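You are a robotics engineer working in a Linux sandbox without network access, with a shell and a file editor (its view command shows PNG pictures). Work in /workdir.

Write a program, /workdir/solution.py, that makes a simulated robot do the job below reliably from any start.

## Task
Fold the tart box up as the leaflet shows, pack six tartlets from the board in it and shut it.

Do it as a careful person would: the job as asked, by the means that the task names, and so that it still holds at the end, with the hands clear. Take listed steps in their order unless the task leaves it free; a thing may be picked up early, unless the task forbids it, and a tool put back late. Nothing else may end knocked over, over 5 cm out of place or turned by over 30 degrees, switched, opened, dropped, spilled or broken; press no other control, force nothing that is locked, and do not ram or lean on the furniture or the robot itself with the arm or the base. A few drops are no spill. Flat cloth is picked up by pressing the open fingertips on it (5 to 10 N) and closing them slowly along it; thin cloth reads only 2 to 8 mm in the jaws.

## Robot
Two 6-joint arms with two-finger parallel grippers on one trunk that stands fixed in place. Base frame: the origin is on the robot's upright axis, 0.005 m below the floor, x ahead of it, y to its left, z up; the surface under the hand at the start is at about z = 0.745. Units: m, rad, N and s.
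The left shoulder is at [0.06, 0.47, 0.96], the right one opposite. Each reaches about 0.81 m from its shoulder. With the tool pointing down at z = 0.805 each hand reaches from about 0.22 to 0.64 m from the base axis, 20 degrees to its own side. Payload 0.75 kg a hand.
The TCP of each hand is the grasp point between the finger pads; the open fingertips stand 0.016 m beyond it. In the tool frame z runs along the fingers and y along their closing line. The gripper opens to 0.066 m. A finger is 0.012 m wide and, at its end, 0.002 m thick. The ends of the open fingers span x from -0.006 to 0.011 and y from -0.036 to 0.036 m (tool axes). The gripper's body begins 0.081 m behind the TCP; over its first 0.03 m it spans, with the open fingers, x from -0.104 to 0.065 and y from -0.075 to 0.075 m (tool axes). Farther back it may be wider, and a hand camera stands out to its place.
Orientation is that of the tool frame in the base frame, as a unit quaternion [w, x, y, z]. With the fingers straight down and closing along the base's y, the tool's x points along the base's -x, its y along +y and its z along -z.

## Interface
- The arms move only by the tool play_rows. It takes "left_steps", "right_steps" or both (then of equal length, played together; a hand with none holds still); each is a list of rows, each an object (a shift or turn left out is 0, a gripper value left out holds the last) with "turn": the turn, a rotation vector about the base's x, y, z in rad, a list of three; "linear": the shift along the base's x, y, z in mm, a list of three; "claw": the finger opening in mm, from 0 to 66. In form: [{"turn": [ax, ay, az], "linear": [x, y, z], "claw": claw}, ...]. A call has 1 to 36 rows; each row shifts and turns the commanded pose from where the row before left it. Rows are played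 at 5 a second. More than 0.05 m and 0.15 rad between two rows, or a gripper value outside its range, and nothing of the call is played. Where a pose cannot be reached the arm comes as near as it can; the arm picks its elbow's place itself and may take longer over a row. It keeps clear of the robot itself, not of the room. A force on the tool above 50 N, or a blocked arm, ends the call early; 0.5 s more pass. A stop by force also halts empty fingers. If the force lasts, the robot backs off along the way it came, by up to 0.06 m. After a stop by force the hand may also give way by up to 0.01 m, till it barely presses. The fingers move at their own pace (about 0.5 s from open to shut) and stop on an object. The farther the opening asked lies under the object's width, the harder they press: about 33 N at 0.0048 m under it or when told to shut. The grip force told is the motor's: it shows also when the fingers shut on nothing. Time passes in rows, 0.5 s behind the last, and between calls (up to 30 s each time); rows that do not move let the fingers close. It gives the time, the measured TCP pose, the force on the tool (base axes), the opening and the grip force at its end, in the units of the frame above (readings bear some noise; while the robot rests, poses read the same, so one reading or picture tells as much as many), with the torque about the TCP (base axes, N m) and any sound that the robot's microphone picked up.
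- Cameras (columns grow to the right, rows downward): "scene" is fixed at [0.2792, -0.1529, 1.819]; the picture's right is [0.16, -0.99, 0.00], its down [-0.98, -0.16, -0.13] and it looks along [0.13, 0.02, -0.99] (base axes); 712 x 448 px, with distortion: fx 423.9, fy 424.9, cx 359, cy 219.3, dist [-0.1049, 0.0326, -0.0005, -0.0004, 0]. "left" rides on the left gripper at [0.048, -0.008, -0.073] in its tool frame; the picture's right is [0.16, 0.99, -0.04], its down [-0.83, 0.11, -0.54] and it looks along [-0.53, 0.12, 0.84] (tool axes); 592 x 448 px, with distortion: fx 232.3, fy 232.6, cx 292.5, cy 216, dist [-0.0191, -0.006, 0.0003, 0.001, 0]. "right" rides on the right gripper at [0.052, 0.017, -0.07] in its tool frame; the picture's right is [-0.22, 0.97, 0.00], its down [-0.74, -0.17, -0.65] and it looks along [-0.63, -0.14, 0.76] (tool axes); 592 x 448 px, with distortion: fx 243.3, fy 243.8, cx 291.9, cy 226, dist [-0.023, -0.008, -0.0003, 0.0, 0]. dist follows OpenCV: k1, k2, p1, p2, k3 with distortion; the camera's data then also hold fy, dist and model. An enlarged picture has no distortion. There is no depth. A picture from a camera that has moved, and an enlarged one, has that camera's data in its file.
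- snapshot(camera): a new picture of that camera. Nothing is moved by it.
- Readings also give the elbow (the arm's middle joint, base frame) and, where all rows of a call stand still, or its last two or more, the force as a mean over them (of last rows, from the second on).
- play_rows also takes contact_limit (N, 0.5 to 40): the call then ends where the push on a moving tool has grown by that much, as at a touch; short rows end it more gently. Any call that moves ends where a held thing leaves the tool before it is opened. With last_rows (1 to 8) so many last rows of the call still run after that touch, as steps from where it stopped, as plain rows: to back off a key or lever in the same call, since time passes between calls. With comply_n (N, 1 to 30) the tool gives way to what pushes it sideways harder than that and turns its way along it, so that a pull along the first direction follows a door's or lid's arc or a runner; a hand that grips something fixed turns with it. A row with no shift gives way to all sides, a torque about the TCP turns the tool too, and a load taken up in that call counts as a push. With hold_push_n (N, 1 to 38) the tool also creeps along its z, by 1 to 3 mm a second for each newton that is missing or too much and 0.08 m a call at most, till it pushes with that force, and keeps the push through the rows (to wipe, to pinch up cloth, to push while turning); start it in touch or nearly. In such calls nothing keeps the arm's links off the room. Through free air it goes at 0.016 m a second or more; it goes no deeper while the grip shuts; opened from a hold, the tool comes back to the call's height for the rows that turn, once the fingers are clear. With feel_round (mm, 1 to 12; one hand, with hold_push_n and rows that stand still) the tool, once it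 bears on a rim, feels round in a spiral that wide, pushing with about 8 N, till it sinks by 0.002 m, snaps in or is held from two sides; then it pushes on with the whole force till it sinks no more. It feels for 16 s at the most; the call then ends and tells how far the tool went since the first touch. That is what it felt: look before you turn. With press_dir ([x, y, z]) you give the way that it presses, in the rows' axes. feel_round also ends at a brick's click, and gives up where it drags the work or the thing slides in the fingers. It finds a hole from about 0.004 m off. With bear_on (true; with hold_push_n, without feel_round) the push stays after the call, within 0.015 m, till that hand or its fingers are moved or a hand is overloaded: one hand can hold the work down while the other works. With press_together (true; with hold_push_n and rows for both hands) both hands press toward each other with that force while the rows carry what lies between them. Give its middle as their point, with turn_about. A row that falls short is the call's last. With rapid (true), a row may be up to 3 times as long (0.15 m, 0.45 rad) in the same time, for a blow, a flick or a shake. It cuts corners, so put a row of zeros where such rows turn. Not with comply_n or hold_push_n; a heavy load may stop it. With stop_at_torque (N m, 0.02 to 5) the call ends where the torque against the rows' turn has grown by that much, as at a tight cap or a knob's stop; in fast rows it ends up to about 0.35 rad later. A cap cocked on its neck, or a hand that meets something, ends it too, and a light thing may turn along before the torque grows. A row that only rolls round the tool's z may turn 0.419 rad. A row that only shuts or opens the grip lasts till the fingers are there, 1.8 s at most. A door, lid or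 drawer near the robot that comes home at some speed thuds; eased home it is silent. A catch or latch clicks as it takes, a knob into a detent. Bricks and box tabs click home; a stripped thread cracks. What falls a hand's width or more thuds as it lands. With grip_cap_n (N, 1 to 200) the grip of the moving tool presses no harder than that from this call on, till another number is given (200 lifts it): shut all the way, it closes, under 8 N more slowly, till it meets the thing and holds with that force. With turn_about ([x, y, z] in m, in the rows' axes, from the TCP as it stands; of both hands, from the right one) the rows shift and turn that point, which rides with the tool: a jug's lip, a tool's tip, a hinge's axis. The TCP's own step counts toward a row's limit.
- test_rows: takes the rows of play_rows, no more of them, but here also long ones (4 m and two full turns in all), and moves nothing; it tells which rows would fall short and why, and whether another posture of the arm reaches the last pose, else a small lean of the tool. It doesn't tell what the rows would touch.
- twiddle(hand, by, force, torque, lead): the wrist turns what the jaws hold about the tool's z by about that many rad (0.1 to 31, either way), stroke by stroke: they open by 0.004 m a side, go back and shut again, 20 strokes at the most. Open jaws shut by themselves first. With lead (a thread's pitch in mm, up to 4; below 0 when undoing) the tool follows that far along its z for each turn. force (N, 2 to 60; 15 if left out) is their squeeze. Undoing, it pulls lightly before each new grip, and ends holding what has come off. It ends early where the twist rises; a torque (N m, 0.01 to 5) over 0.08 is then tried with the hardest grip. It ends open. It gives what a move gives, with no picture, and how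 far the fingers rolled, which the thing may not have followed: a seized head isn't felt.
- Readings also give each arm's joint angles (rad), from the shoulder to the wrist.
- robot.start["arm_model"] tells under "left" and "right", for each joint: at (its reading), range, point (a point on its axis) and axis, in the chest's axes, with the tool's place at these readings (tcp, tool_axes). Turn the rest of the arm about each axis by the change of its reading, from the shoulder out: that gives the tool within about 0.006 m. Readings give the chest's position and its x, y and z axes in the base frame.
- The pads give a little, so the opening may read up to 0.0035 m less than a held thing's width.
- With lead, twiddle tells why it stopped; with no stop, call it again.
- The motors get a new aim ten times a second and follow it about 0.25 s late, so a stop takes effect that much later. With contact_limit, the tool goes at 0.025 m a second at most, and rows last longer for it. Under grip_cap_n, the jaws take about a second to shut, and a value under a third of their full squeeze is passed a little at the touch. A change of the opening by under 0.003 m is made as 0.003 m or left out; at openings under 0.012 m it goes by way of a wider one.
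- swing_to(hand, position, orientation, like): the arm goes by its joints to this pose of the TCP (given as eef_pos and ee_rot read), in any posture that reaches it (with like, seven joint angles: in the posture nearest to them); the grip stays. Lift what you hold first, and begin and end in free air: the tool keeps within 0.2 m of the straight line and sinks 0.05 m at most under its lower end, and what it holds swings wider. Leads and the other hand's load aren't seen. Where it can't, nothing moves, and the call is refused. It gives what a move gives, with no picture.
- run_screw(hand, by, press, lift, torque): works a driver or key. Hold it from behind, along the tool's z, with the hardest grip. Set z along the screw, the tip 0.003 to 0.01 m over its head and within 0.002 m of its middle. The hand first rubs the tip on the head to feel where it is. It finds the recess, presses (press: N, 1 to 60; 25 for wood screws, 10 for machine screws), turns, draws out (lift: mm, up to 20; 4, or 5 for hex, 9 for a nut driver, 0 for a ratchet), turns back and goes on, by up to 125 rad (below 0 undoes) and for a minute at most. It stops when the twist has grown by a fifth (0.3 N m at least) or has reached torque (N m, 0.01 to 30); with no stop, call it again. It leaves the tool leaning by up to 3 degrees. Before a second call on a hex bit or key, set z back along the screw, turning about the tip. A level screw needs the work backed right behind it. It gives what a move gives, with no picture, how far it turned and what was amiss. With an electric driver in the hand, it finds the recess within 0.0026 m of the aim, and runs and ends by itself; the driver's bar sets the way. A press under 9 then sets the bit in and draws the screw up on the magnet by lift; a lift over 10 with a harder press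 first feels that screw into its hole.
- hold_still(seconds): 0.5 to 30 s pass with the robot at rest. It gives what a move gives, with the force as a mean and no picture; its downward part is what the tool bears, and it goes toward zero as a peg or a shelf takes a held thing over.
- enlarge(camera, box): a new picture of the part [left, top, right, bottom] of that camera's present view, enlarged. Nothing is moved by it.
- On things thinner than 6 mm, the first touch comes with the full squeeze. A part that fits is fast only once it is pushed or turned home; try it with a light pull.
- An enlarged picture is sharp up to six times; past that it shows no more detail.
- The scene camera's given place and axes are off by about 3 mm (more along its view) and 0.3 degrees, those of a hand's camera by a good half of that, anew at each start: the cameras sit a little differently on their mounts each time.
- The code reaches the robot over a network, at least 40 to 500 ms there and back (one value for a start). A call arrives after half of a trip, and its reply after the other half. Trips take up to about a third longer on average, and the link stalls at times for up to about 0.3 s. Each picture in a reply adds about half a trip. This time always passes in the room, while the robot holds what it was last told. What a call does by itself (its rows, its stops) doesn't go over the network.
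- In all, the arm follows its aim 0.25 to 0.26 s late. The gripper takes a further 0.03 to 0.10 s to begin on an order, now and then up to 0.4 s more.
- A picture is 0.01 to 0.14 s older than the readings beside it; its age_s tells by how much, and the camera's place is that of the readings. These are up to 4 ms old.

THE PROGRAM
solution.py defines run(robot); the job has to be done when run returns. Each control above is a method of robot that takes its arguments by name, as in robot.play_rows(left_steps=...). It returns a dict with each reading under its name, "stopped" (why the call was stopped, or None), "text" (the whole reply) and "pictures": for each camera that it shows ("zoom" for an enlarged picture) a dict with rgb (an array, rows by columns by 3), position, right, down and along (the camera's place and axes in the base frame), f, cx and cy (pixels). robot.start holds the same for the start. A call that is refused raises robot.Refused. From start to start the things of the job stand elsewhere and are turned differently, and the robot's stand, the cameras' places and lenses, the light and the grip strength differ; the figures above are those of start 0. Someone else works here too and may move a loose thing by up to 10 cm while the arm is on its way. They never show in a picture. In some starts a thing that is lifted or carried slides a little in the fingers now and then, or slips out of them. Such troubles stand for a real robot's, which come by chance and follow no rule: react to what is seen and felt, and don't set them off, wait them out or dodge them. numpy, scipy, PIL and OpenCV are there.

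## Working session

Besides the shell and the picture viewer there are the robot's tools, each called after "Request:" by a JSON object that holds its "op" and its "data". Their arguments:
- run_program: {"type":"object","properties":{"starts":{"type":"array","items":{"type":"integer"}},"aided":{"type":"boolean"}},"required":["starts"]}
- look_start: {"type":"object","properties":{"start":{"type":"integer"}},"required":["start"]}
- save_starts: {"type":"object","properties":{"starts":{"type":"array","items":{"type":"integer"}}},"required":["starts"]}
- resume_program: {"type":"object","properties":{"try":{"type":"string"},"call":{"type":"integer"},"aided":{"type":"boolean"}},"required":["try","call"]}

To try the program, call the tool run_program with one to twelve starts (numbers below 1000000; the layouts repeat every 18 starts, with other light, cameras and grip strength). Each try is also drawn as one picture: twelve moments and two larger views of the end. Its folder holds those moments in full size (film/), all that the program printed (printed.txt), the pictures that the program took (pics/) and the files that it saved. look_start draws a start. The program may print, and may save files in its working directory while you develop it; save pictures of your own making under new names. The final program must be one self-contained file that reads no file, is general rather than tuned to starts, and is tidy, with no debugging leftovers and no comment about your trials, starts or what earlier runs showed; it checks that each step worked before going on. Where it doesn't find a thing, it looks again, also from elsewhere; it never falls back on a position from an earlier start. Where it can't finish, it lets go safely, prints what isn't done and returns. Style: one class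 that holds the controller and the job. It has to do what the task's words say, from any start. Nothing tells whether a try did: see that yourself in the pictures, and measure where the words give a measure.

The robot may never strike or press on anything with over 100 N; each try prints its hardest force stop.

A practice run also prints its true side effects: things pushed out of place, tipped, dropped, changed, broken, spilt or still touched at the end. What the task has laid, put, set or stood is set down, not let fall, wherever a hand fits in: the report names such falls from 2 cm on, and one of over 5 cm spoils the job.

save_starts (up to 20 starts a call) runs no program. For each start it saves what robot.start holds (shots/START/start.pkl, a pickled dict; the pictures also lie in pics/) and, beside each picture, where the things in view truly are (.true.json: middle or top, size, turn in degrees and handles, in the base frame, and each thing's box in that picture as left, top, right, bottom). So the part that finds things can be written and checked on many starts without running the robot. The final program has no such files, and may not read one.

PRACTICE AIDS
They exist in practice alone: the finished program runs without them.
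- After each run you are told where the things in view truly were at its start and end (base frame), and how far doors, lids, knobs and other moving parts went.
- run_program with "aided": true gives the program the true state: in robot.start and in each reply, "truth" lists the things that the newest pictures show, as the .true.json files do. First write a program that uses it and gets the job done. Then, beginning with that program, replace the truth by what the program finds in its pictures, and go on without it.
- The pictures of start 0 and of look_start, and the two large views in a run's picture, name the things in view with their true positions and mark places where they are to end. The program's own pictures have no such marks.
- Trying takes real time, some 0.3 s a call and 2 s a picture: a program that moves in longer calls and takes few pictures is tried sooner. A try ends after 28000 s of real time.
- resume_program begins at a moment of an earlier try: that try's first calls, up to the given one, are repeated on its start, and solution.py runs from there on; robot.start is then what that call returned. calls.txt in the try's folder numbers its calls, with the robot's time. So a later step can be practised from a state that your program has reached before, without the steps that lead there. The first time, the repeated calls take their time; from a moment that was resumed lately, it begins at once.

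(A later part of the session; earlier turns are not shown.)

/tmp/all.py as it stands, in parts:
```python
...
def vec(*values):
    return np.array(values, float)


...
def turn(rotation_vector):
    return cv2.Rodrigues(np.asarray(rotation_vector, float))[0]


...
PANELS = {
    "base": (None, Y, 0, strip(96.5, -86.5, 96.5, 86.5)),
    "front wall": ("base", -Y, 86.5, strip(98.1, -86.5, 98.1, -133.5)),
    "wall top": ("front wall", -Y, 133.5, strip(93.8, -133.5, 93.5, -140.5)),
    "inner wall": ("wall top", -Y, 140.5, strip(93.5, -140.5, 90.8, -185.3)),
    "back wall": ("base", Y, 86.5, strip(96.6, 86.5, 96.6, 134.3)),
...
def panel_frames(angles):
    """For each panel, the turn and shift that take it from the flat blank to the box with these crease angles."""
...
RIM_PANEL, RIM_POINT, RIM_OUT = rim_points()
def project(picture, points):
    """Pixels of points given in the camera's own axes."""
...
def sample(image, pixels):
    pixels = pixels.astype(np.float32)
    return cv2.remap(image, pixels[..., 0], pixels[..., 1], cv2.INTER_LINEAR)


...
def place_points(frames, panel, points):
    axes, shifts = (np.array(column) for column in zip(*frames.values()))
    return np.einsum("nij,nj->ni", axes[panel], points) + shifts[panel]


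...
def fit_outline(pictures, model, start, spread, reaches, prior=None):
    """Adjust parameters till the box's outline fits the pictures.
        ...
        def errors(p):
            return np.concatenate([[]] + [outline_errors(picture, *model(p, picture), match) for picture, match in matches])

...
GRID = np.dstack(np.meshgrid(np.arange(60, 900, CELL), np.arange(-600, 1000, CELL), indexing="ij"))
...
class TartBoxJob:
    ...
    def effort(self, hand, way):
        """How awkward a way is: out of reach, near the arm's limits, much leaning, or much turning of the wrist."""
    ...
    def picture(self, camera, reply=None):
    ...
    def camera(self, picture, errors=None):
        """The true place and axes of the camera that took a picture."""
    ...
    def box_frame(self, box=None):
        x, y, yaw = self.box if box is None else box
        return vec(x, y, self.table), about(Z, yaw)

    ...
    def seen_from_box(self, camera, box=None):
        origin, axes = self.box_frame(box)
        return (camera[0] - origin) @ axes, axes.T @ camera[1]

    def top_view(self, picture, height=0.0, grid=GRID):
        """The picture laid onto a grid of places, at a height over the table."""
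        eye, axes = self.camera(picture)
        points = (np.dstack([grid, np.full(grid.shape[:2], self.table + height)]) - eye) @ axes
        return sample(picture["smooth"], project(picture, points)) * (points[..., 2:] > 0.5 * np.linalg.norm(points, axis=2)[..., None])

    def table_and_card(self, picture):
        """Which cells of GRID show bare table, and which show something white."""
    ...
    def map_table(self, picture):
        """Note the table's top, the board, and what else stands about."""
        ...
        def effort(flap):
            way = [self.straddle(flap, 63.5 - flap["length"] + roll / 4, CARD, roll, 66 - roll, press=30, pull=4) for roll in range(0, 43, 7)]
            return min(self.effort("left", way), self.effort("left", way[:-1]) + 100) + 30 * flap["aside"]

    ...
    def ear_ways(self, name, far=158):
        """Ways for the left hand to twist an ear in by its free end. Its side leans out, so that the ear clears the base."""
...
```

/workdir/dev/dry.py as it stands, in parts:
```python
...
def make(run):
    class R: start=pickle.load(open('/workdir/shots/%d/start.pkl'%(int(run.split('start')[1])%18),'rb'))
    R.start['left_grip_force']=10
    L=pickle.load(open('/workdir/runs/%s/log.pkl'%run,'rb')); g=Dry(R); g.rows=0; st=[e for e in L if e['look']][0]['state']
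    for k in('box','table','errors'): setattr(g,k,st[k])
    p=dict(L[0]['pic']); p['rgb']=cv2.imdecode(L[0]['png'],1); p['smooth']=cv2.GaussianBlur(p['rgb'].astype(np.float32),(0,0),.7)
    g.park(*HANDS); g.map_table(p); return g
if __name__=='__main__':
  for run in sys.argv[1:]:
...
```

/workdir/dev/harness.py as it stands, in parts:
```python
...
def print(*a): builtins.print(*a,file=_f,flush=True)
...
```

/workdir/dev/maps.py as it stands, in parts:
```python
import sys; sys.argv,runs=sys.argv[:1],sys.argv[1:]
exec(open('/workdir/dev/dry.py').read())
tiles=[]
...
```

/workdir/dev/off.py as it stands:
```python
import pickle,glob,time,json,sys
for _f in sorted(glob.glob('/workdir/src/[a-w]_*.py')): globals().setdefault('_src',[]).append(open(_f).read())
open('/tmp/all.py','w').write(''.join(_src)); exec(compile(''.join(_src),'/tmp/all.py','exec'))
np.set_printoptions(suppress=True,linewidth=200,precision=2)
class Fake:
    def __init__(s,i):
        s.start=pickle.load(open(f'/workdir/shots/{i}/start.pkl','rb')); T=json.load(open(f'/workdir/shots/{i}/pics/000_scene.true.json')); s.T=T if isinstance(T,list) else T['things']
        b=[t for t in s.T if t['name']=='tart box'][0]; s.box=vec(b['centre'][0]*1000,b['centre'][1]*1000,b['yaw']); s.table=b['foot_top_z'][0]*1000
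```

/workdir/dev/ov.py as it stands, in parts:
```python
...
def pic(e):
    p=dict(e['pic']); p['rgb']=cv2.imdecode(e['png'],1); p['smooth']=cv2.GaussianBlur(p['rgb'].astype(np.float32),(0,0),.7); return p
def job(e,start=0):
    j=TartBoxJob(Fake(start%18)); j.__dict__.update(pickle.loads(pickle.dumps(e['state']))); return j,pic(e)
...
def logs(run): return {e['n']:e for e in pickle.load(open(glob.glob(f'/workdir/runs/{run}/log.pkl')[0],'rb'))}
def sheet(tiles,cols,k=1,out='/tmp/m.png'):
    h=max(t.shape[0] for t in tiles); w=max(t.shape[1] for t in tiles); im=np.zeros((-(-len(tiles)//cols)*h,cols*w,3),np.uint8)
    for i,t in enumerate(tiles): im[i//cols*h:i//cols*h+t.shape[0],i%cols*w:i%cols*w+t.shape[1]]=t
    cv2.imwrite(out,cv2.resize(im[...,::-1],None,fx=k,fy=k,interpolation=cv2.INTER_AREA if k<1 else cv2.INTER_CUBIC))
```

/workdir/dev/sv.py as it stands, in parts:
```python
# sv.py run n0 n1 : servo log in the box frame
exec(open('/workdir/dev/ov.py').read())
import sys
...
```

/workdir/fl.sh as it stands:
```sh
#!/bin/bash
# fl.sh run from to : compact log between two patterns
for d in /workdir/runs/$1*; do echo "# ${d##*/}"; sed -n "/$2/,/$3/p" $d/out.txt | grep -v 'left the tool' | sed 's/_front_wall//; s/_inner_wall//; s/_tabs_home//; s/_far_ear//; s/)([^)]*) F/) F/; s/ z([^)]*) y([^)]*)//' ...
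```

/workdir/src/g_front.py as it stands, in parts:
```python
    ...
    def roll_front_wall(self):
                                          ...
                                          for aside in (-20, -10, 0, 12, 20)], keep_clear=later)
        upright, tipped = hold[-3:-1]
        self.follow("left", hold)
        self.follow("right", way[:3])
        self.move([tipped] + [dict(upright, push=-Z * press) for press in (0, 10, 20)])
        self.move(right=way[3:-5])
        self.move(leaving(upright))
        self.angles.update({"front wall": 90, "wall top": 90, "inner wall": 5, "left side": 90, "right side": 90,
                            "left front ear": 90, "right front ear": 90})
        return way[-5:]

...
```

View /tmp/m.png

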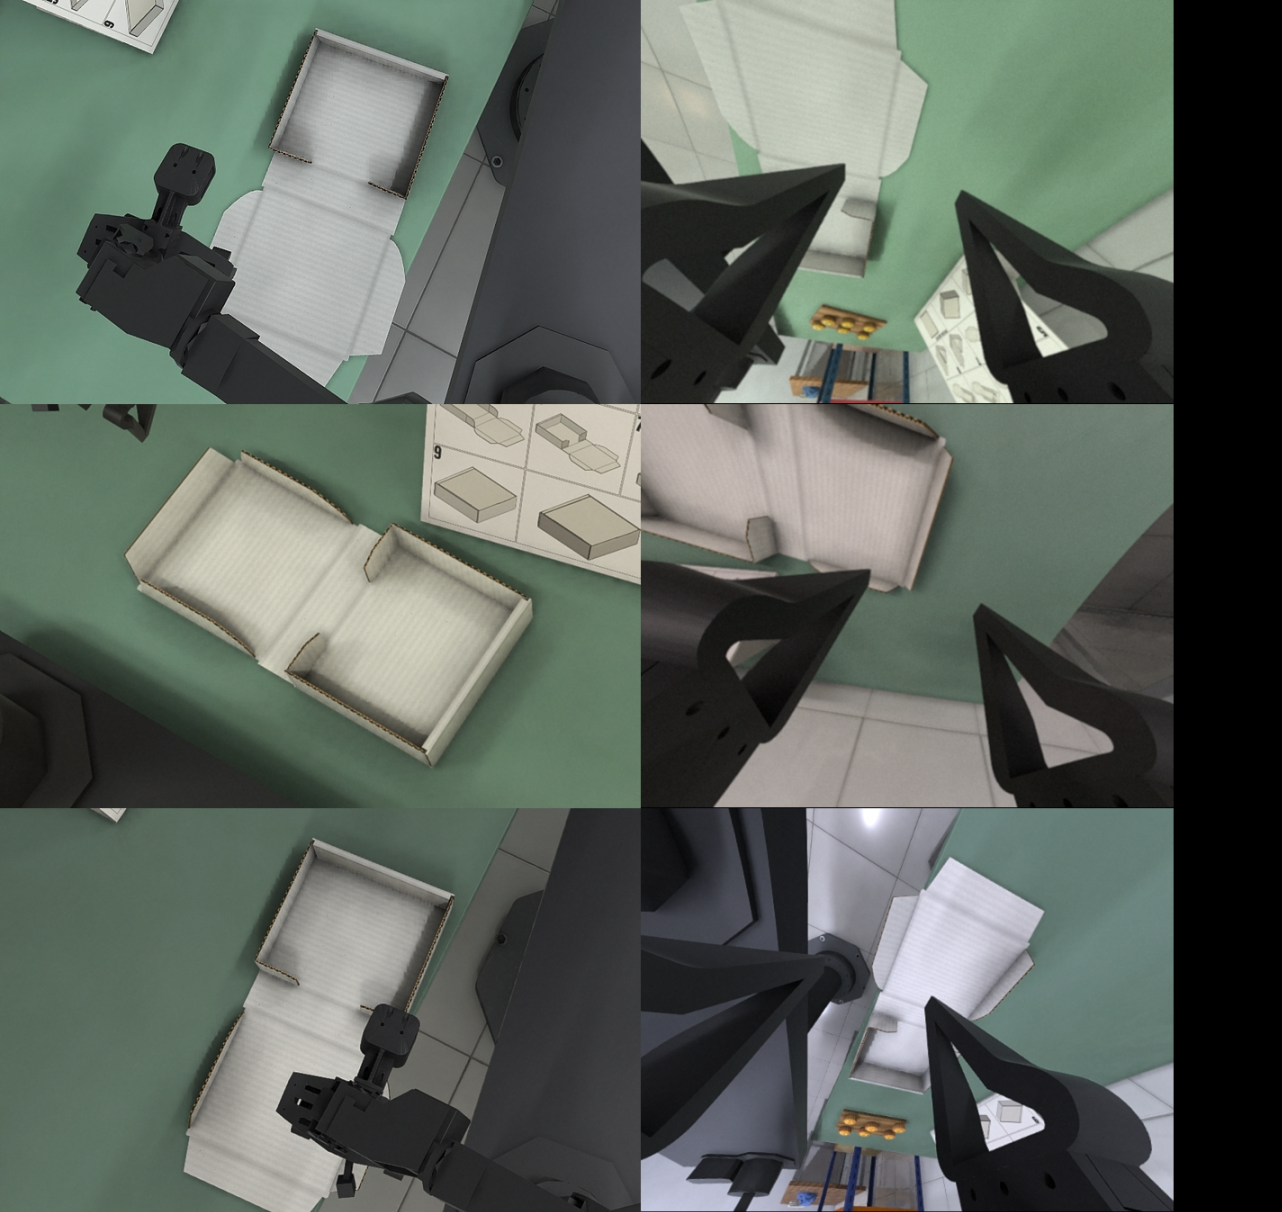

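```bash
cd /workdir && cat > dev/fa.py <<'E'
exec(open('/workdir/dev/ov.py').read())
_n=lambda n:''.join(w[0] for w in n.split())
def cases():
    for d in sorted(glob.glob('/workdir/runs/10[25]_*')):
        L=logs(d.split('/')[-1]); seen={}
        for n,e in L.items():
            if e['pic']['camera']=='left' and e['look'] and n-1 in L:
                name=list(e['look'][1][0])[0]; tr=e['state']['T'].get(name,{}).get('now')
                if tr is None or name not in e['state']['fresh']+L[n-1]['state']['fresh']: continue
                k=(name,round(tr/3)); seen[k]=seen.get(k,0)+1
                if seen[k]<2: yield d[-2:],n,name,tr,L[n-1],e
def ridge(self,picture,name):
    parent,out=PANELS[name][:2]
    edge=(RIM_PANEL==list(PANELS).index(name))&(RIM_OUT@out>0.5)
    eye,axes=self.seen_from_box(self.camera(picture)); width=int(4*picture['f']/eye[2])*2+1
    brown=cv2.GaussianBlur(np.log((picture["smooth"][...,0]+8)/(picture["smooth"][...,2]+8)),(0,0),width/10)
    lines=cv2.GaussianBlur(cv2.morphologyEx(brown,cv2.MORPH_TOPHAT,np.ones((width,width))),(0,0),width/8)
    angles=np.arange(-10.,126)
    points=np.array([place_points(panel_frames({**self.angles,name:a}),RIM_PANEL[edge],RIM_POINT[edge]) for a in angles])
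    fit=sample(lines,project(picture,(points-eye)@axes)).mean(1)
    return angles[fit.argmax()],fit.max()
def one(c):
    s,n,name,tr,e0,e1=c; j,p1=job(e1); p0=pic(e0); prior=j.angles[name]
    def model(x,picture):
        eye,axes=j.seen_from_box(j.camera(picture),x[:3]); own=picture is p1
        return eye+x[4:7]*own,turn(np.radians(x[7:])*own)@axes,{**j.angles,name:x[3]}
    t=time.time(); F=[fit_outline([p0,p1],model,np.r_[j.box,a,np.zeros(6)],vec(8,8,2,12,3,3,3,.7,.7,.7),(30,20,12,8,4,3)) for a in (0,35,70)]
    x,g,b=max(F,key=lambda f:2*f[1]-f[2]); j.box=x[:3]; r0=ridge(j,p0,name)
    cam=j.camera; o,B=j.box_frame(); eye,ax,_=model(x,p1); j.camera=lambda p:(o+B@eye,B@ax); r1=ridge(j,p1,name)
    return s,n,_n(name),tr,prior,x,[(round(f[0][3]),int(2*f[1]-f[2])) for f in F],r0,r1,time.time()-t
if __name__=='__main__':
    import multiprocessing as mp; cv2.setNumThreads(1)
    R=mp.Pool(2).map(one,list(cases())); pickle.dump(R,open('/tmp/fa.pkl','wb'))
    print(len(R),np.mean([r[-1] for r in R]),'offsets sd',np.std([r[5][4:] for r in R],0)); E=np.array([r[5][3]-r[3] for r in R]); print(np.percentile(E,(2,10,50,90,98)))
    for r in R:
        if abs(r[5][3]-r[3])>8: print(*r[:3],'true %.0f prior %.0f'%r[3:5],r[6],'%.0f/%.2f %.0f/%.2f'%(*r[7],*r[8]))
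    for k in (7,8):
        for lo,hi in((0,.02),(.02,.035),(.035,.05),(.05,.08),(.08,1)):
            E=[abs(r[k][0]-r[3])<8 for r in R if lo<=r[k][1]<hi]; print(k,lo,sum(E),len(E),end=' | ')
        print()
E
OMP_NUM_THREADS=1 OPENBLAS_NUM_THREADS=1 python3 dev/fa.py
```

```text
191 0.45933898955739605 offsets sd [1.35 1.53 1.18 0.27 0.23 0.26]
[-2.7  -1.18  3.29  6.04 17.04]
38 216 rlw true 0 prior 0 [(-1, 797), (17, 800), (20, 799)] 92/0.00 90/0.00
39 180 rlw true 0 prior 0 [(-3, 974), (17, 984), (20, 984)] 41/0.01 28/0.00
39 232 llw true 19 prior 0 [(0, 1059), (35, 1064), (69, 1068)] 20/0.01 -10/0.01
39 250 llw true 42 prior 0 [(0, 1099), (35, 1102), (69, 1110)] 43/0.03 42/0.05
39 265 llw true 45 prior 45 [(0, 1124), (30, 1129), (69, 1136)] 46/0.03 46/0.05
39 287 lf true 0 prior 0 [(5, 782), (11, 783), (18, 777)] 62/0.01 27/0.00
45 240 llw true 0 prior 0 [(7, 936), (8, 962), (10, 976)] 122/0.01 125/0.00
47 250 llw true 0 prior 0 [(10, 630), (10, 641), (10, 647)] 83/0.00 111/0.00
49 75 ls true 0 prior 0 [(4, 743), (7, 772), (9, 837)] 125/0.02 111/0.00
49 197 rlw true 0 prior 0 [(-1, 1143), (15, 1154), (23, 1120)] 46/0.00 91/0.00
51 201 llw true 0 prior 0 [(8, 1161), (9, 1161), (10, 1155)] 63/0.00 119/0.00
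7 0 9 98 | 7 0.02 9 11 | 7 0.035 9 10 | 7 0.05 16 16 | 7 0.08 53 56 | 
8 0 9 95 | 8 0.02 5 5 | 8 0.035 5 5 | 8 0.05 7 7 | 8 0.08 79 79 | 
```

```bash
cd /workdir && cat > /tmp/t.py <<'E'
exec(open('/workdir/dev/fa.py').read().replace("__name__=='__main__'","False"))
def two(c):
    s,n,name,tr,e0,e1=c; j,p1=job(e1); p0=pic(e0); prior=j.angles[name]
    def model(x,picture): return *j.seen_from_box(j.camera(picture),x[:3]),{**j.angles,name:x[3]}
    x=fit_outline([p0,p1],model,np.r_[j.box,prior],vec(8,8,2,15),(30,20,12,8,4,3))[0]; j.box=x[:3]
    return s,n,_n(name),tr,prior,x[3],ridge(j,p0,name),ridge(j,p1,name)
import multiprocessing as mp; cv2.setNumThreads(1)
R=mp.Pool(2).map(two,list(cases())); A=pickle.load(open('/tmp/fa.pkl','rb'))
print(np.percentile([r[7][0]-r[3] for r in R if r[7][1]>.02],(0,2,10,50,90,98,100)),np.percentile([r[8][0]-r[3] for r in A if r[8][1]>.02],(0,2,10,50,90,98,100)))
print('flat: max ridge',sorted(round(float(r[7][1]),3) for r in R if r[3]<3)[-5:],sorted(round(float(r[6][1]),3) for r in R if r[3]<3)[-5:])
for r in R:
    if (r[7][1]<.06 and r[3]>3) or (r[7][1]>.02 and abs(r[7][0]-r[3])>5): print(*r[:3],'true %.0f prior %.0f sil %.0f'%r[3:6],'%.0f/%.3f %.0f/%.3f'%(*r[6],*r[7]))
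E
OMP_NUM_THREADS=1 OPENBLAS_NUM_THREADS=1 python3 /tmp/t.py
```

```text
[-4.3  -2.58 -1.35  0.4   2.2   3.    4.2 ] [-3.9  -3.41 -0.9   0.3   1.7   3.11  3.9 ]
flat: max ridge [0.006, 0.006, 0.007, 0.008, 0.009] [0.016, 0.017, 0.017, 0.018, 0.018]
26 235 llw true 27 prior 36 sil 31 28/0.078 24/0.052
29 55 rs true 39 prior 51 sil 44 8/0.011 40/0.042
31 55 rs true 35 prior 51 sil 38 5/0.022 35/0.024
31 88 ls true 11 prior 3 sil 14 11/0.024 21/0.004
31 101 ls true 30 prior 49 sil 34 30/0.069 32/0.046
31 208 rlw true 31 prior 53 sil 35 28/0.020 33/0.014
38 41 ls true 34 prior 51 sil 41 37/0.010 41/0.011
38 50 ls true 64 prior 61 sil 70 87/0.007 68/0.059
38 73 rs true 12 prior -2 sil 7 82/0.005 90/0.004
38 88 rs true 39 prior 57 sil 44 40/0.006 39/0.030
39 192 rlw true 32 prior 54 sil 37 -8/0.006 34/0.014
39 232 llw true 19 prior 0 sil -0 24/0.012 -10/0.007
39 241 llw true 35 prior -0 sil 0 38/0.025 36/0.032
39 250 llw true 42 prior 0 sil 1 45/0.033 43/0.048
39 265 llw true 45 prior 45 sil 45 48/0.033 46/0.052
41 76 ls true 18 prior 6 sil 24 21/0.044 25/0.005
41 187 rlw true 40 prior 53 sil 48 44/0.011 43/0.047
41 221 llw true 25 prior 35 sil 31 28/0.091 28/0.016
41 272 lf true 39 prior 50 sil 40 10/0.003 37/0.056
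42 207 llw true 21 prior 5 sil 25 22/0.047 24/0.011
47 260 llw true 34 prior 36 sil 39 36/0.142 37/0.028
49 233 llw true 30 prior 32 sil 35 32/0.070 32/0.023
51 49 ls true 19 prior 4 sil 22 20/0.033 23/0.004
51 177 rlw true 42 prior 53 sil 49 2/0.005 46/0.046
51 213 llw true 28 prior 36 sil 34 31/0.085 31/0.015
```

```bash
cd /workdir && grep -h "^edge" runs/105_*/out.txt | awk '{print $NF, $(NF-1), $2,$3}' | sort -n | head -24 | tr '\n' ';'; cat > /tmp/t.py <<'E'
import sys; sys.argv=sys.argv[:1]
exec(open('/workdir/dev/dry.py').read().replace("__name__=='__main__'","False"))
import glob
print()
for d in sorted(glob.glob('/workdir/runs/10[25]_*'))+['095_start0']:
  g=make(d.split('/')[-1]); print(d[-2:],[int(GRID[np.argmax(g.support[:,(y+600)//4]),0,0]) for y in (0,200,400)],end=' ')
g=make('105_start36'); print(g.errors['left'].round(1))
for x in (436,425,415,405):
  for y in (200,260,320):
    o=[]
    for yaw in (-20,-10,0):
      g.box=vec(x,y,yaw); o.append(round(min(g.effort('left',w) for w in g.ear_ways('right front ear'))))
    print(x,y,o,end=' | ')
E
python3 /tmp/t.py
```

```text
0.0 109.0 right lid;0.0 39.0 right lid;0.0 40.0 right lid;0.0 42.0 right lid;0.01 -2.0 right front;0.01 -2.0 right front;0.01 -2.0 right front;0.01 -2.0 right front;0.01 3.0 right side;0.05 82.0 right front;0.07 83.0 left front;0.08 84.0 left front;0.09 29.0 left lid;0.09 45.0 left lid;0.09 6.0 left front;0.09 74.0 right side;0.09 74.0 right side;0.1 75.0 left side;0.1 83.0 right front;0.11 75.0 right side;0.11 80.0 right front;0.11 82.0 left front;0.12 79.0 left front;0.12 79.0 right lid;
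19 [204, 204, 208] 20 [212, 240, 268] 22 [184, 160, 132] 25 [184, 148, 112] 26 [196, 204, 244] 28 [148, 120, 92] 29 [172, 136, 100] 31 [232, 200, 172] 33 [256, 232, 208] 36 [248, 292, 396] 38 [208, 236, 264] 39 [248, 276, 300] 41 [104, 116, 144] 42 [204, 204, 200] 43 [180, 144, 108] 44 [204, 208, 268] 45 [172, 104, 60] 47 [180, 156, 132] 48 [208, 200, 192] 49 [232, 196, 156] 51 [256, 232, 208] t0 [248, 280, 308] [ 0.4 -0.4  0.1 -1.   2.6  1.1 13.4 -6.7 -1.6 -0.5 -0.4 -1.4 -0.2  0.   0. ]
436 200 [20000, 20000, 20000] | 436 260 [11, 11, 32] | 436 320 [11, 11, 11] | 425 200 [20000, 20000, 20000] | 425 260 [11, 11, 12] | 425 320 [11, 11, 11] | 415 200 [20000, 20000, 20000] | 415 260 [11, 11, 12] | 415 320 [11, 11, 11] | 405 200 [31, 20000, 20000] | 405 260 [11, 11, 12] | 405 320 [11, 11, 12] | 
```

```bash
cd /workdir && python3 - <<'E'
exec(open('dev/ov.py').read())
L=logs('105_start36'); e=L[min(L)]; j,p=job(e); e2=[x for x in L.values() if x['look']][0]; j.box=e2['state']['box']; j.table=e2['state']['table']; j.map_table(p)
v=j.top_view(p).astype(np.uint8); w=v.copy(); w[j.support==0]//=3; tb,_=j.table_and_card(p); u=v.copy(); u[~tb]//=3
sheet([x[::-1,::-1] for x in (v,w,u)],3,1.2)
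E
```

```text
(no output)
```

View /tmp/m.png

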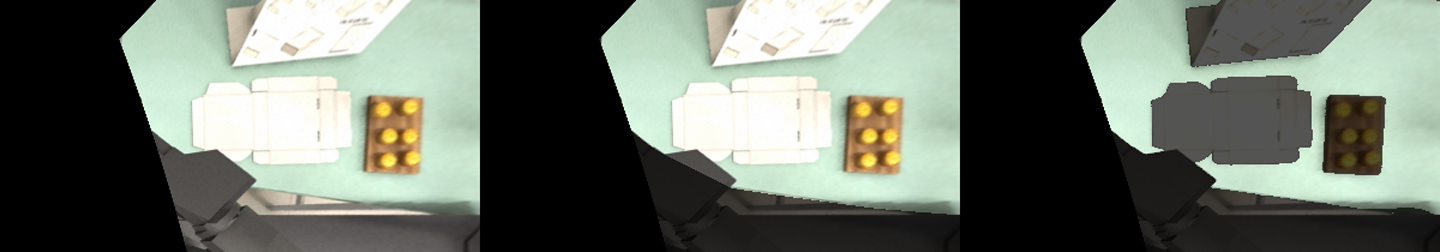

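```bash
cd /workdir && python3 - <<'E'
exec(open('dev/ov.py').read())
t=[]
for r in ('105_start36','095_start0'):
    L=logs(r); p=pic(L[min(L)]); t.append(p['rgb']); print(p['position'],L[min(L)]['motors'])
sheet(t,2,0.8)
E
head -5 runs/105_start36/out.txt | cut -c1-200; grep -c . runs/105_start36/calls.txt; head -8 runs/105_start36/calls.txt
```

```text
[0.19 0.72 1.41] {'left': array([ 0.81, -0.29,  2.08, -0.  ,  1.34,  0.81]), 'right': array([-0.23, -0.49,  2.24,  0.  ,  1.38, -0.24])}
[ 0.28 -0.15  1.82] {'left': array([ 0.8 , -0.29,  2.09,  0.  ,  1.33,  0.8 ]), 'right': array([-0.24, -0.49,  2.25,  0.  ,  1.38, -0.25])}
blank [494.7  21.1   1.5] 747.3 309 16
left [ 0.4 -0.4  0.1 -1.   2.6  1.1 13.4 -6.7 -1.6 -0.5 -0.4 -1.4 -0.2  0.   0. ] 1503 22
right [ 0.1 -0.4  0.3 -0.2  0.3  1.   8.3 -6.2 -0.2 -1.4 -2.2 -1.6 -0.1 -0.2  0. ] 1294 26
37 look (0 -0 -0)  331/14 
== mark cal 37 t=82
159
1 0.8 s swing_to
2 1.6 s swing_to
3 6.9 s play_rows
4 7.0 s snapshot
5 8.6 s enlarge
6 15.0 s play_rows
7 15.1 s snapshot
8 17.6 s play_rows
```

View /tmp/m.png

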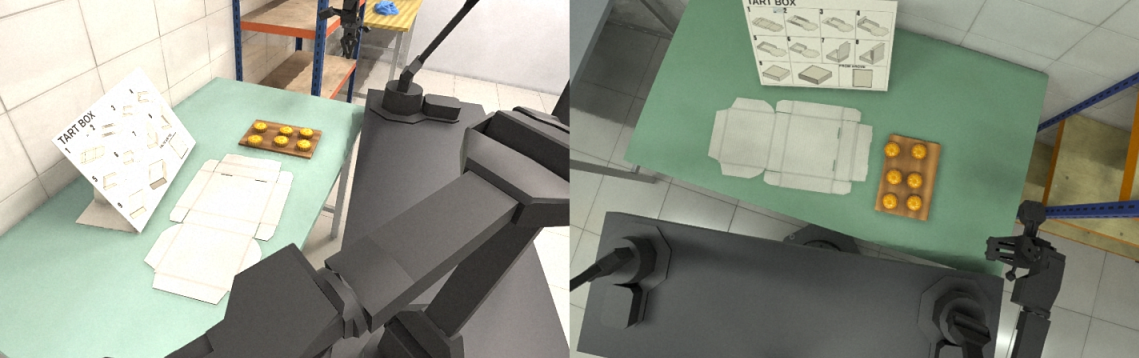

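Request:
{"op": "save_starts", "data": {"starts": [100,101,102,103,104,105,106,107,108,109,110,111,112,113,114,115,116,117,118,119]}}

```text
shots/100: start.pkl, pics/000_scene.true.json, pics/000_right.true.json, pics/000_left.true.json
shots/101: start.pkl, pics/000_scene.true.json, pics/000_right.true.json, pics/000_left.true.json
shots/102: start.pkl, pics/000_scene.true.json, pics/000_right.true.json, pics/000_left.true.json
shots/103: start.pkl, pics/000_scene.true.json, pics/000_right.true.json, pics/000_left.true.json
shots/104: start.pkl, pics/000_scene.true.json, pics/000_right.true.json, pics/000_left.true.json
shots/105: start.pkl, pics/000_scene.true.json, pics/000_right.true.json, pics/000_left.true.json
shots/106: start.pkl, pics/000_scene.true.json, pics/000_right.true.json, pics/000_left.true.json
shots/107: start.pkl, pics/000_scene.true.json, pics/000_right.true.json, pics/000_left.true.json
shots/108: start.pkl, pics/000_scene.true.json, pics/000_right.true.json, pics/000_left.true.json
shots/109: start.pkl, pics/000_scene.true.json, pics/000_right.true.json, pics/000_left.true.json
shots/110: start.pkl, pics/000_scene.true.json, pics/000_right.true.json, pics/000_left.true.json
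shots/111: start.pkl, pics/000_scene.true.json, pics/000_right.true.json, pics/000_left.true.json
shots/112: start.pkl, pics/000_scene.true.json, pics/000_right.true.json, pics/000_left.true.json
shots/113: start.pkl, pics/000_scene.true.json, pics/000_right.true.json, pics/000_left.true.json
shots/114: start.pkl, pics/000_scene.true.json, pics/000_right.true.json, pics/000_left.true.json
shots/115: start.pkl, pics/000_scene.true.json, pics/000_right.true.json, pics/000_left.true.json
shots/116: start.pkl, pics/000_scene.true.json, pics/000_right.true.json, pics/000_left.true.json
shots/117: start.pkl, pics/000_scene.true.json, pics/000_right.true.json, pics/000_left.true.json
shots/118: start.pkl, pics/000_scene.true.json, pics/000_right.true.json, pics/000_left.true.json
shots/119: start.pkl, pics/000_scene.true.json, pics/000_right.true.json, pics/000_left.true.json
```

```bash
cd /workdir
python3 - <<'E'
exec(open('dev/ov.py').read())
for d in sorted(glob.glob('runs/10[25]_*')):
    L=logs(d[5:]); p=L[min(L)]['pic']; print(d[-2:],np.array(p['position']),round(p['f']),end=' | ')
E
ls shots | tr '\n' ' '
```

```text
19 [ 0.1  -0.12  1.82] 413 | 20 [0.25 0.28 1.77] 375 | 22 [0.02 0.03 1.76] 521 | 25 [ 0.14 -0.03  1.8 ] 556 | 26 [0.11 0.17 1.78] 576 | 28 [0.11 0.05 1.81] 565 | 29 [-0.2   0.19  2.11] 579 | 31 [0.04 0.08 2.08] 568 | 33 [0.1  0.1  1.75] 532 | 36 [0.19 0.72 1.41] 447 | 38 [0.28 0.25 1.78] 396 | 39 [0.21 0.49 2.09] 568 | 41 [ 0.02 -0.02  1.76] 560 | 42 [-0.09  0.07  2.05] 591 | 43 [ 0.09 -0.15  1.77] 439 | 44 [0.25 0.76 1.48] 467 | 45 [0.05 0.27 1.83] 543 | 47 [-0.01  0.29  1.81] 581 | 48 [ 0.17 -0.04  1.83] 468 | 49 [ 0.12 -0.04  2.09] 579 | 51 [-0.08  0.11  2.05] 568 | 0 1 10 100 101 102 103 104 105 106 107 108 109 11 110 111 112 113 114 115 116 117 118 119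 12 13 14 15 16 17 2 3 4 5 6 7 8 9 
```

Request:
{"op": "save_starts", "data": {"starts": [120,121,122,123,124,125,126,127,128,129,130,131,132,133,134,135,136,137,138,139]}}

```text
shots/120: start.pkl, pics/000_scene.true.json, pics/000_right.true.json, pics/000_left.true.json
shots/121: start.pkl, pics/000_scene.true.json, pics/000_right.true.json, pics/000_left.true.json
shots/122: start.pkl, pics/000_scene.true.json, pics/000_right.true.json, pics/000_left.true.json
shots/123: start.pkl, pics/000_scene.true.json, pics/000_right.true.json, pics/000_left.true.json
shots/124: start.pkl, pics/000_scene.true.json, pics/000_right.true.json, pics/000_left.true.json
shots/125: start.pkl, pics/000_scene.true.json, pics/000_right.true.json, pics/000_left.true.json
shots/126: start.pkl, pics/000_scene.true.json, pics/000_right.true.json, pics/000_left.true.json
shots/127: start.pkl, pics/000_scene.true.json, pics/000_right.true.json, pics/000_left.true.json
shots/128: start.pkl, pics/000_scene.true.json, pics/000_right.true.json, pics/000_left.true.json
shots/129: start.pkl, pics/000_scene.true.json, pics/000_right.true.json, pics/000_left.true.json
shots/130: start.pkl, pics/000_scene.true.json, pics/000_right.true.json, pics/000_left.true.json
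shots/131: start.pkl, pics/000_scene.true.json, pics/000_right.true.json, pics/000_left.true.json
shots/132: start.pkl, pics/000_scene.true.json, pics/000_right.true.json, pics/000_left.true.json
shots/133: start.pkl, pics/000_scene.true.json, pics/000_right.true.json, pics/000_left.true.json
shots/134: start.pkl, pics/000_scene.true.json, pics/000_right.true.json, pics/000_left.true.json
shots/135: start.pkl, pics/000_scene.true.json, pics/000_right.true.json, pics/000_left.true.json
shots/136: start.pkl, pics/000_scene.true.json, pics/000_right.true.json, pics/000_left.true.json
shots/137: start.pkl, pics/000_scene.true.json, pics/000_right.true.json, pics/000_left.true.json
shots/138: start.pkl, pics/000_scene.true.json, pics/000_right.true.json, pics/000_left.true.json
shots/139: start.pkl, pics/000_scene.true.json, pics/000_right.true.json, pics/000_left.true.json
```

Request:
{"op": "save_starts", "data": {"starts": [140,141,142,143,144,145,146,147,148,149,150,151,152,153,154,155,156,157,158,159]}}

```text
shots/140: start.pkl, pics/000_scene.true.json, pics/000_right.true.json, pics/000_left.true.json
shots/141: start.pkl, pics/000_scene.true.json, pics/000_right.true.json, pics/000_left.true.json
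shots/142: start.pkl, pics/000_scene.true.json, pics/000_right.true.json, pics/000_left.true.json
shots/143: start.pkl, pics/000_scene.true.json, pics/000_right.true.json, pics/000_left.true.json
shots/144: start.pkl, pics/000_scene.true.json, pics/000_right.true.json, pics/000_left.true.json
shots/145: start.pkl, pics/000_scene.true.json, pics/000_right.true.json, pics/000_left.true.json
shots/146: start.pkl, pics/000_scene.true.json, pics/000_right.true.json, pics/000_left.true.json
shots/147: start.pkl, pics/000_scene.true.json, pics/000_right.true.json, pics/000_left.true.json
shots/148: start.pkl, pics/000_scene.true.json, pics/000_right.true.json, pics/000_left.true.json
shots/149: start.pkl, pics/000_scene.true.json, pics/000_right.true.json, pics/000_left.true.json
shots/150: start.pkl, pics/000_scene.true.json, pics/000_right.true.json, pics/000_left.true.json
shots/151: start.pkl, pics/000_scene.true.json, pics/000_right.true.json, pics/000_left.true.json
shots/152: start.pkl, pics/000_scene.true.json, pics/000_right.true.json, pics/000_left.true.json
shots/153: start.pkl, pics/000_scene.true.json, pics/000_right.true.json, pics/000_left.true.json
shots/154: start.pkl, pics/000_scene.true.json, pics/000_right.true.json, pics/000_left.true.json
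shots/155: start.pkl, pics/000_scene.true.json, pics/000_right.true.json, pics/000_left.true.json
shots/156: start.pkl, pics/000_scene.true.json, pics/000_right.true.json, pics/000_left.true.json
shots/157: start.pkl, pics/000_scene.true.json, pics/000_right.true.json, pics/000_left.true.json
shots/158: start.pkl, pics/000_scene.true.json, pics/000_right.true.json, pics/000_left.true.json
shots/159: start.pkl, pics/000_scene.true.json, pics/000_right.true.json, pics/000_left.true.json
```

Request:
{"op": "save_starts", "data": {"starts": [160,161,162,163,164,165,166,167,168,169,170,171,172,173,174,175,176,177,178,179]}}

```text
shots/160: start.pkl, pics/000_scene.true.json, pics/000_right.true.json, pics/000_left.true.json
shots/161: start.pkl, pics/000_scene.true.json, pics/000_right.true.json, pics/000_left.true.json
shots/162: start.pkl, pics/000_scene.true.json, pics/000_right.true.json, pics/000_left.true.json
shots/163: start.pkl, pics/000_scene.true.json, pics/000_right.true.json, pics/000_left.true.json
shots/164: start.pkl, pics/000_scene.true.json, pics/000_right.true.json, pics/000_left.true.json
shots/165: start.pkl, pics/000_scene.true.json, pics/000_right.true.json, pics/000_left.true.json
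shots/166: start.pkl, pics/000_scene.true.json, pics/000_right.true.json, pics/000_left.true.json
shots/167: start.pkl, pics/000_scene.true.json, pics/000_right.true.json, pics/000_left.true.json
shots/168: start.pkl, pics/000_scene.true.json, pics/000_right.true.json, pics/000_left.true.json
shots/169: start.pkl, pics/000_scene.true.json, pics/000_right.true.json, pics/000_left.true.json
shots/170: start.pkl, pics/000_scene.true.json, pics/000_right.true.json, pics/000_left.true.json
shots/171: start.pkl, pics/000_scene.true.json, pics/000_right.true.json, pics/000_left.true.json
shots/172: start.pkl, pics/000_scene.true.json, pics/000_right.true.json, pics/000_left.true.json
shots/173: start.pkl, pics/000_scene.true.json, pics/000_right.true.json, pics/000_left.true.json
shots/174: start.pkl, pics/000_scene.true.json, pics/000_right.true.json, pics/000_left.true.json
shots/175: start.pkl, pics/000_scene.true.json, pics/000_right.true.json, pics/000_left.true.json
shots/176: start.pkl, pics/000_scene.true.json, pics/000_right.true.json, pics/000_left.true.json
shots/177: start.pkl, pics/000_scene.true.json, pics/000_right.true.json, pics/000_left.true.json
shots/178: start.pkl, pics/000_scene.true.json, pics/000_right.true.json, pics/000_left.true.json
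shots/179: start.pkl, pics/000_scene.true.json, pics/000_right.true.json, pics/000_left.true.json
```

```bash
cd /workdir && python3 - <<'E'
exec(open('dev/ov.py').read())
import os
R=[];t=[]
for i in sorted(map(int,os.listdir('shots'))):
    f=Fake(i); p=f.start['pictures']['scene']; pos=np.array(p['position']); d=np.r_[f.box[:2],745]-pos*1000
    R.append((i,*pos,np.degrees(np.arctan2(np.hypot(*d[:2]),-d[2]))))
    if pos[2]<1.7 or R[-1][-1]>28: print(i,i%18,pos,round(R[-1][-1]),round(p['f']),end=' | '); t.append(cv2.putText(p['rgb'].copy(),str(i),(5,40),0,1.5,(255,0,0),3))
R=np.array(R); k=R[:,3]>=1.7; print(); print(len(R),k.sum(),R[k].min(0),R[k].max(0)); sheet(t,4,0.5)
E
```

```text
11 11 [-0.13  0.01  1.5 ] 36 390 | 101 11 [-0.15  0.01  1.48] 37 307 | 102 12 [0.07 0.83 1.45] 45 390 | 119 11 [-0.02 -0.27  1.59] 40 551 | 121 13 [ 0.27 -1.2   1.81] 52 579 | 127 1 [-0.09 -0.46  1.55] 47 566 | 142 16 [0.02 1.06 1.4 ] 48 436 | 146 2 [0.15 0.71 1.43] 45 407 | 152 8 [0.38 0.59 1.66] 27 388 | 156 12 [0.04 0.85 1.39] 49 420 | 158 14 [0.22 1.16 1.53] 53 568 | 177 15 [-0.06  1.01  1.61] 49 551 | 
98 87 [ 0.   -0.13 -1.2   1.72 10.12] [179.     0.33   0.53   2.18  52.48]
```

View /tmp/m.png

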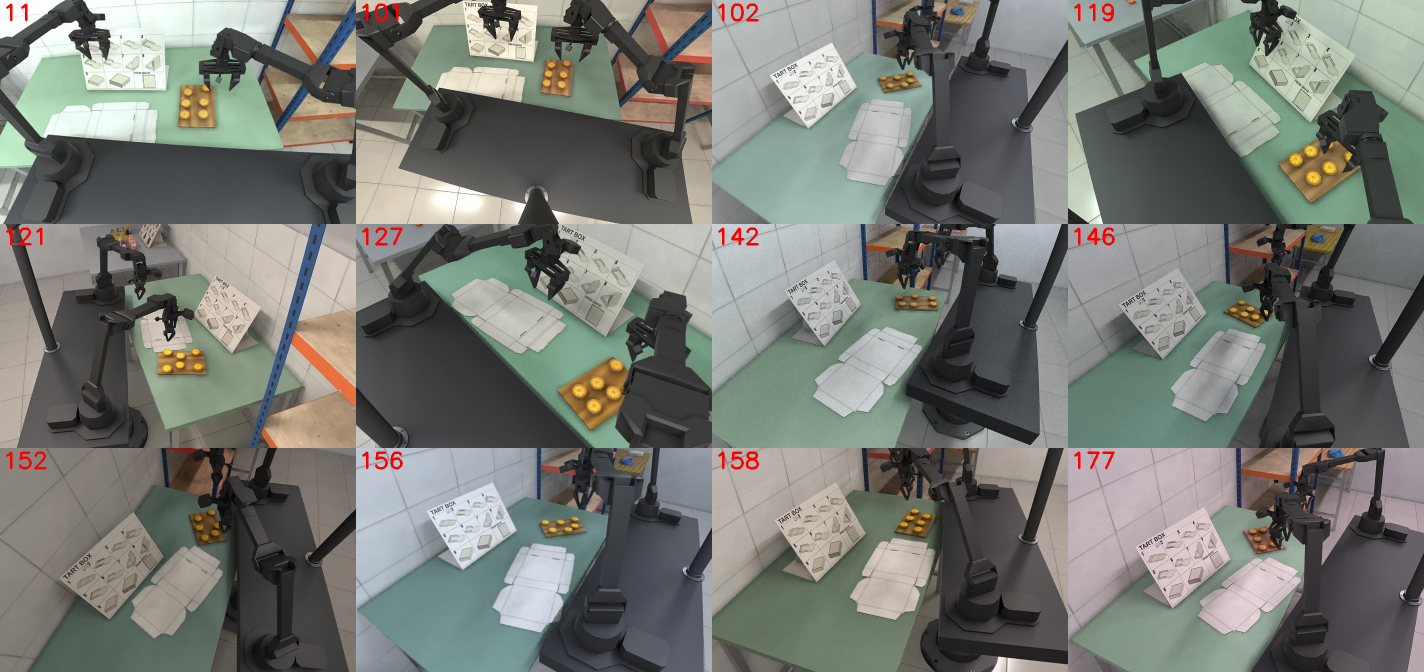

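```bash
cd /workdir
./fl.sh 105_start47 'mark packed' 'mark end' 130 | head -32; grep -n "lf~\|lf=" runs/105_start47/out.txt | head -8 | cut -c1-120; ./fl.sh 105_start48 'mark back' 'mark packed' 110 | grep -v "^[0-9]* look" | tr '\n' '|'; echo; ./fl.sh 105_start45 'mark back' 'mark packed' 110 | grep -v "^[0-9]* look" | tr '\n' '|'
```

```text
# 105_start47
== mark packed 492 t=1171
496 look (3 0 0)  208/80 
502 look (0 -7 -1) bw~91 l~60 lf~61 206/80 lf=60 l=59 bw=90
510 look (4 5 0) bw~92 l~76 lf~98 199/18 rbe=90 lf=86 l=80 lbe=90
513 press_lid: L(0.2 -21.7 61.8) F(-3 3 2) g0.0/24 box=(-1 -5 -1) lf=58 l=83 bw=91
514 press_lid: L(0.6 -23.2 56.7) F(-5 4 5) g0.0/24 box=(-1 -6 -1) fw=90 lf=41 l=86 bw=90
515 press_lid: L(1.6 -25.0 54.7) F(-5 4 9) g0.0/24 box=(-0 -7 -1) lf=31 l=87
516 press_lid: L(2.0 -25.8 54.3) F(-2 3 10) g0.0/24 box=(-0 -8 -1) lf=28
517 press_lid: L(1.8 -25.9 53.9) F(-5 4 12) g0.0/24 lf=24
518 press_lid: L(1.9 -26.3 52.8) F(-1 4 13) g0.0/24 box=(-0 -9 -1) fw=89 lf=14 l=88
519 press_lid: L(2.1 -27.4 52.0) F(-2 4 16) g0.0/24 box=(1 -10 -1) fw=90 lf=10
520 press_lid: L(2.0 -23.2 66.0) F(-1 0 -3) g0.0/24 box=(1 -9 -1) fw=89 lf=32 l=83 bw=88
524 look (1 -10 -1) bw~55 l~48 lf~60 202/105 box=0 lf=33 l=53 bw=52 lbe=88
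528 look (1 0 0)  174/124 
534 look (0 0 0) bw~86 l~69 lf~59 176/55 l=69 rlw=91 bw=83 llw=92
542 look (7 4 2) bw~88 l~80 lf~98 158/49 rbe=89 lf=79 l=80 bw=86 lbe=89
545 press_lid: L(-0.4 -23.6 60.4) F(-5 2 2) g0.0/26 box=(-3 0 -1) rs=89 lf=46 l=84 bw=89
546 press_lid: L(-0.5 -25.0 55.8) F(-3 4 4) g0.0/26 lf=37 l=86 bw=91
547 press_lid: L(0.2 -26.7 53.6) F(-6 3 7) g0.0/26 box=(-2 -2 -1) lf=23 l=87
548 press_lid: L(0.2 -26.9 53.2) F(-2 3 9) g0.0/26 fw=90 lf=19
549 press_lid: L(0.3 -27.6 52.6) F(-3 3 8) g0.0/26 box=(-3 -3 -0) fw=89 lf=16 l=88 bw=89
550 press_lid: L(0.4 -28.2 51.8) F(-4 5 12) g0.0/26 box=(-2 -3 -1) lf=10 bw=91
551 press_lid: L(2.1 -23.3 68.3) F(1 -1 -4) g0.0/25 box=(-1 -3 -0) lf=31 l=84 bw=87
555 look (-1 -7 0) bw~57 l~47 lf~60 182/153 box=0 l=53 bw=52
560 look (2 0 0)  170/136 lbe=88
566 look (-1 1 0) bw~92 l~61 lf~57 142/61 box=(1 -3 -0) lf=32 l=68 bw=83 llw=91
573 look (6 4 2) bw~88 l~82 lf~98 157/62 box=0 lf=61 l=83 bw=86 lbe=89
576 press_lid: L(-0.2 -21.2 62.2) F(-4 3 3) g0.0/26 box=(-4 0 -1) lf=45 l=84 bw=89
577 press_lid: L(-0.1 -22.9 56.9) F(-4 3 3) g0.0/26 lf=40 l=86 bw=91
578 press_lid: L(1.1 -25.0 54.2) F(-4 3 7) g0.0/26 box=(-3 -2 -1) lf=24 l=87
579 press_lid: L(1.0 -25.3 53.4) F(-3 3 9) g0.0/25 lf=18
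88:284 look (-0 0 -0) lf~1 368/96 
89:297 look (8 -5 2) lf~63 359/94 rbe=88 lf=59
90:306 look (-1 -2 0) lf~65 286/64 box=(0 2 -0) lf=60
93:321 look (1 -0 -0) bw~26 247/71 box=0 lf=49 l=-1 bw=27
131:502 look (0 -7 -1) bw~91 l~60 lf~61 206/80 lf=60 l=59 bw=90
132:510 look (4 5 0) bw~92 l~76 lf~98 199/18 rbe=90 lf=86 l=80 lbe=90
133:513 press_lid: L(0.2 -21.7 61.8) F(-3 3 2) g0.0/24 box=(-1 -5 -1) lf=58 l=83 bw=91
134:514 press_lid: L(0.6 -23.2 56.7) F(-5 4 5) g0.0/24 box=(-1 -6 -1) fw=90 lf=41 l=86 bw=90
# 105_start48|== mark back 292 t=869|transfer right 21 [ 440. -286.   12.] 6 0 0|offset none|transfer right 22 [ 497. -202.   12.] 6 0 0|holds [33. 41.] 46.8 1.4|transfer right 68 [ 576. -151.   12.] 6 0 -27|holds [14. 25.] 45.0 2.3|transfer left 32 [370.6  63.8   3.2] 187 45 0|holds [20. 47.] 45.9 1.4|transfer right 48 [ 421. -147.   12.] 7 45 -18|holds [20. 32.] 46.2 1.8|transfer right 106 [ 407. -207.   12.] 186 -30 36|holds [28. 31.] 46.2 1.8|transfer right 21 [ 440. -255.   12.] 6 0 0|holds [32. 42.] 45.3 2.2|transfer right 49 [494. -94.  12.] 6 -30 -9|holds [32. 38.] 44.6 2.2|holds [30. 36.] 44.6 1.6|tarts [[-53, 36], [-2, 34], [57, 34], [2, -29], [-52, -26], [58, -28]] 6|== mark packed 446 t=1156|
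# 105_start45|== mark back 308 t=908|transfer left 24 [349.  20.  12.] -1 -30 0|holds [40. 49.] 44.6 1.6|transfer left 23 [444.  28.  12.] 179 60 0|holds [18. 42.] 44.2 1.8|transfer left 35 [360. -48.  12.] 179 0 9|holds [26. 41.] 44.6 1.5|transfer left 53 [455. -46.  12.] 179 -45 18|holds [37. 43.] 45.5 1.3|transfer left 78 [ 391. -130.   12.] -1 -45 -36|holds [ 4. 13.] 42.6 0.0|transfer left 78 [ 390. -134.   12.] -1 -45 -36|holds [-4. 14.] 43.9 0.0|transfer left 79 [ 387. -136.   12.] -1 -60 -36|holds [-4. -3.] 43.9 0.0|transfer left 79 [ 385. -141.   12.] -1 -60 -36|holds [33. 42.] 44.2 1.0|holds [21. 26.] 44.2 1.0|transfer left 33 [320.1 138.9   3.2] -1 0 0|holds [36. 46.] 44.2 0.9|holds [39. 48.] 44.2 1.3|holds [39. 48.] 44.2 1.2|holds [38. 48.] 44.2 1.1|holds [38. 47.] 44.2 1.0|holds [36. 47.] 44.2 1.0|holds [38. 47.] 44.2 1.0|holds [38. 47.] 44.2 1.0|transfer right 8 [ 468. -166.   12.] 0 0 0|holds [50. 59.] 44.6 1.8|transfer left 32 [363.  26.  12.] -1 0 0|holds [40. 47.] 44.6 1.4|tarts [[-57, -30], [-4, 35], [-54, 31], [52, -31], [55, 34], [2, -33]] 6|== mark packed 622 t=1403|
```

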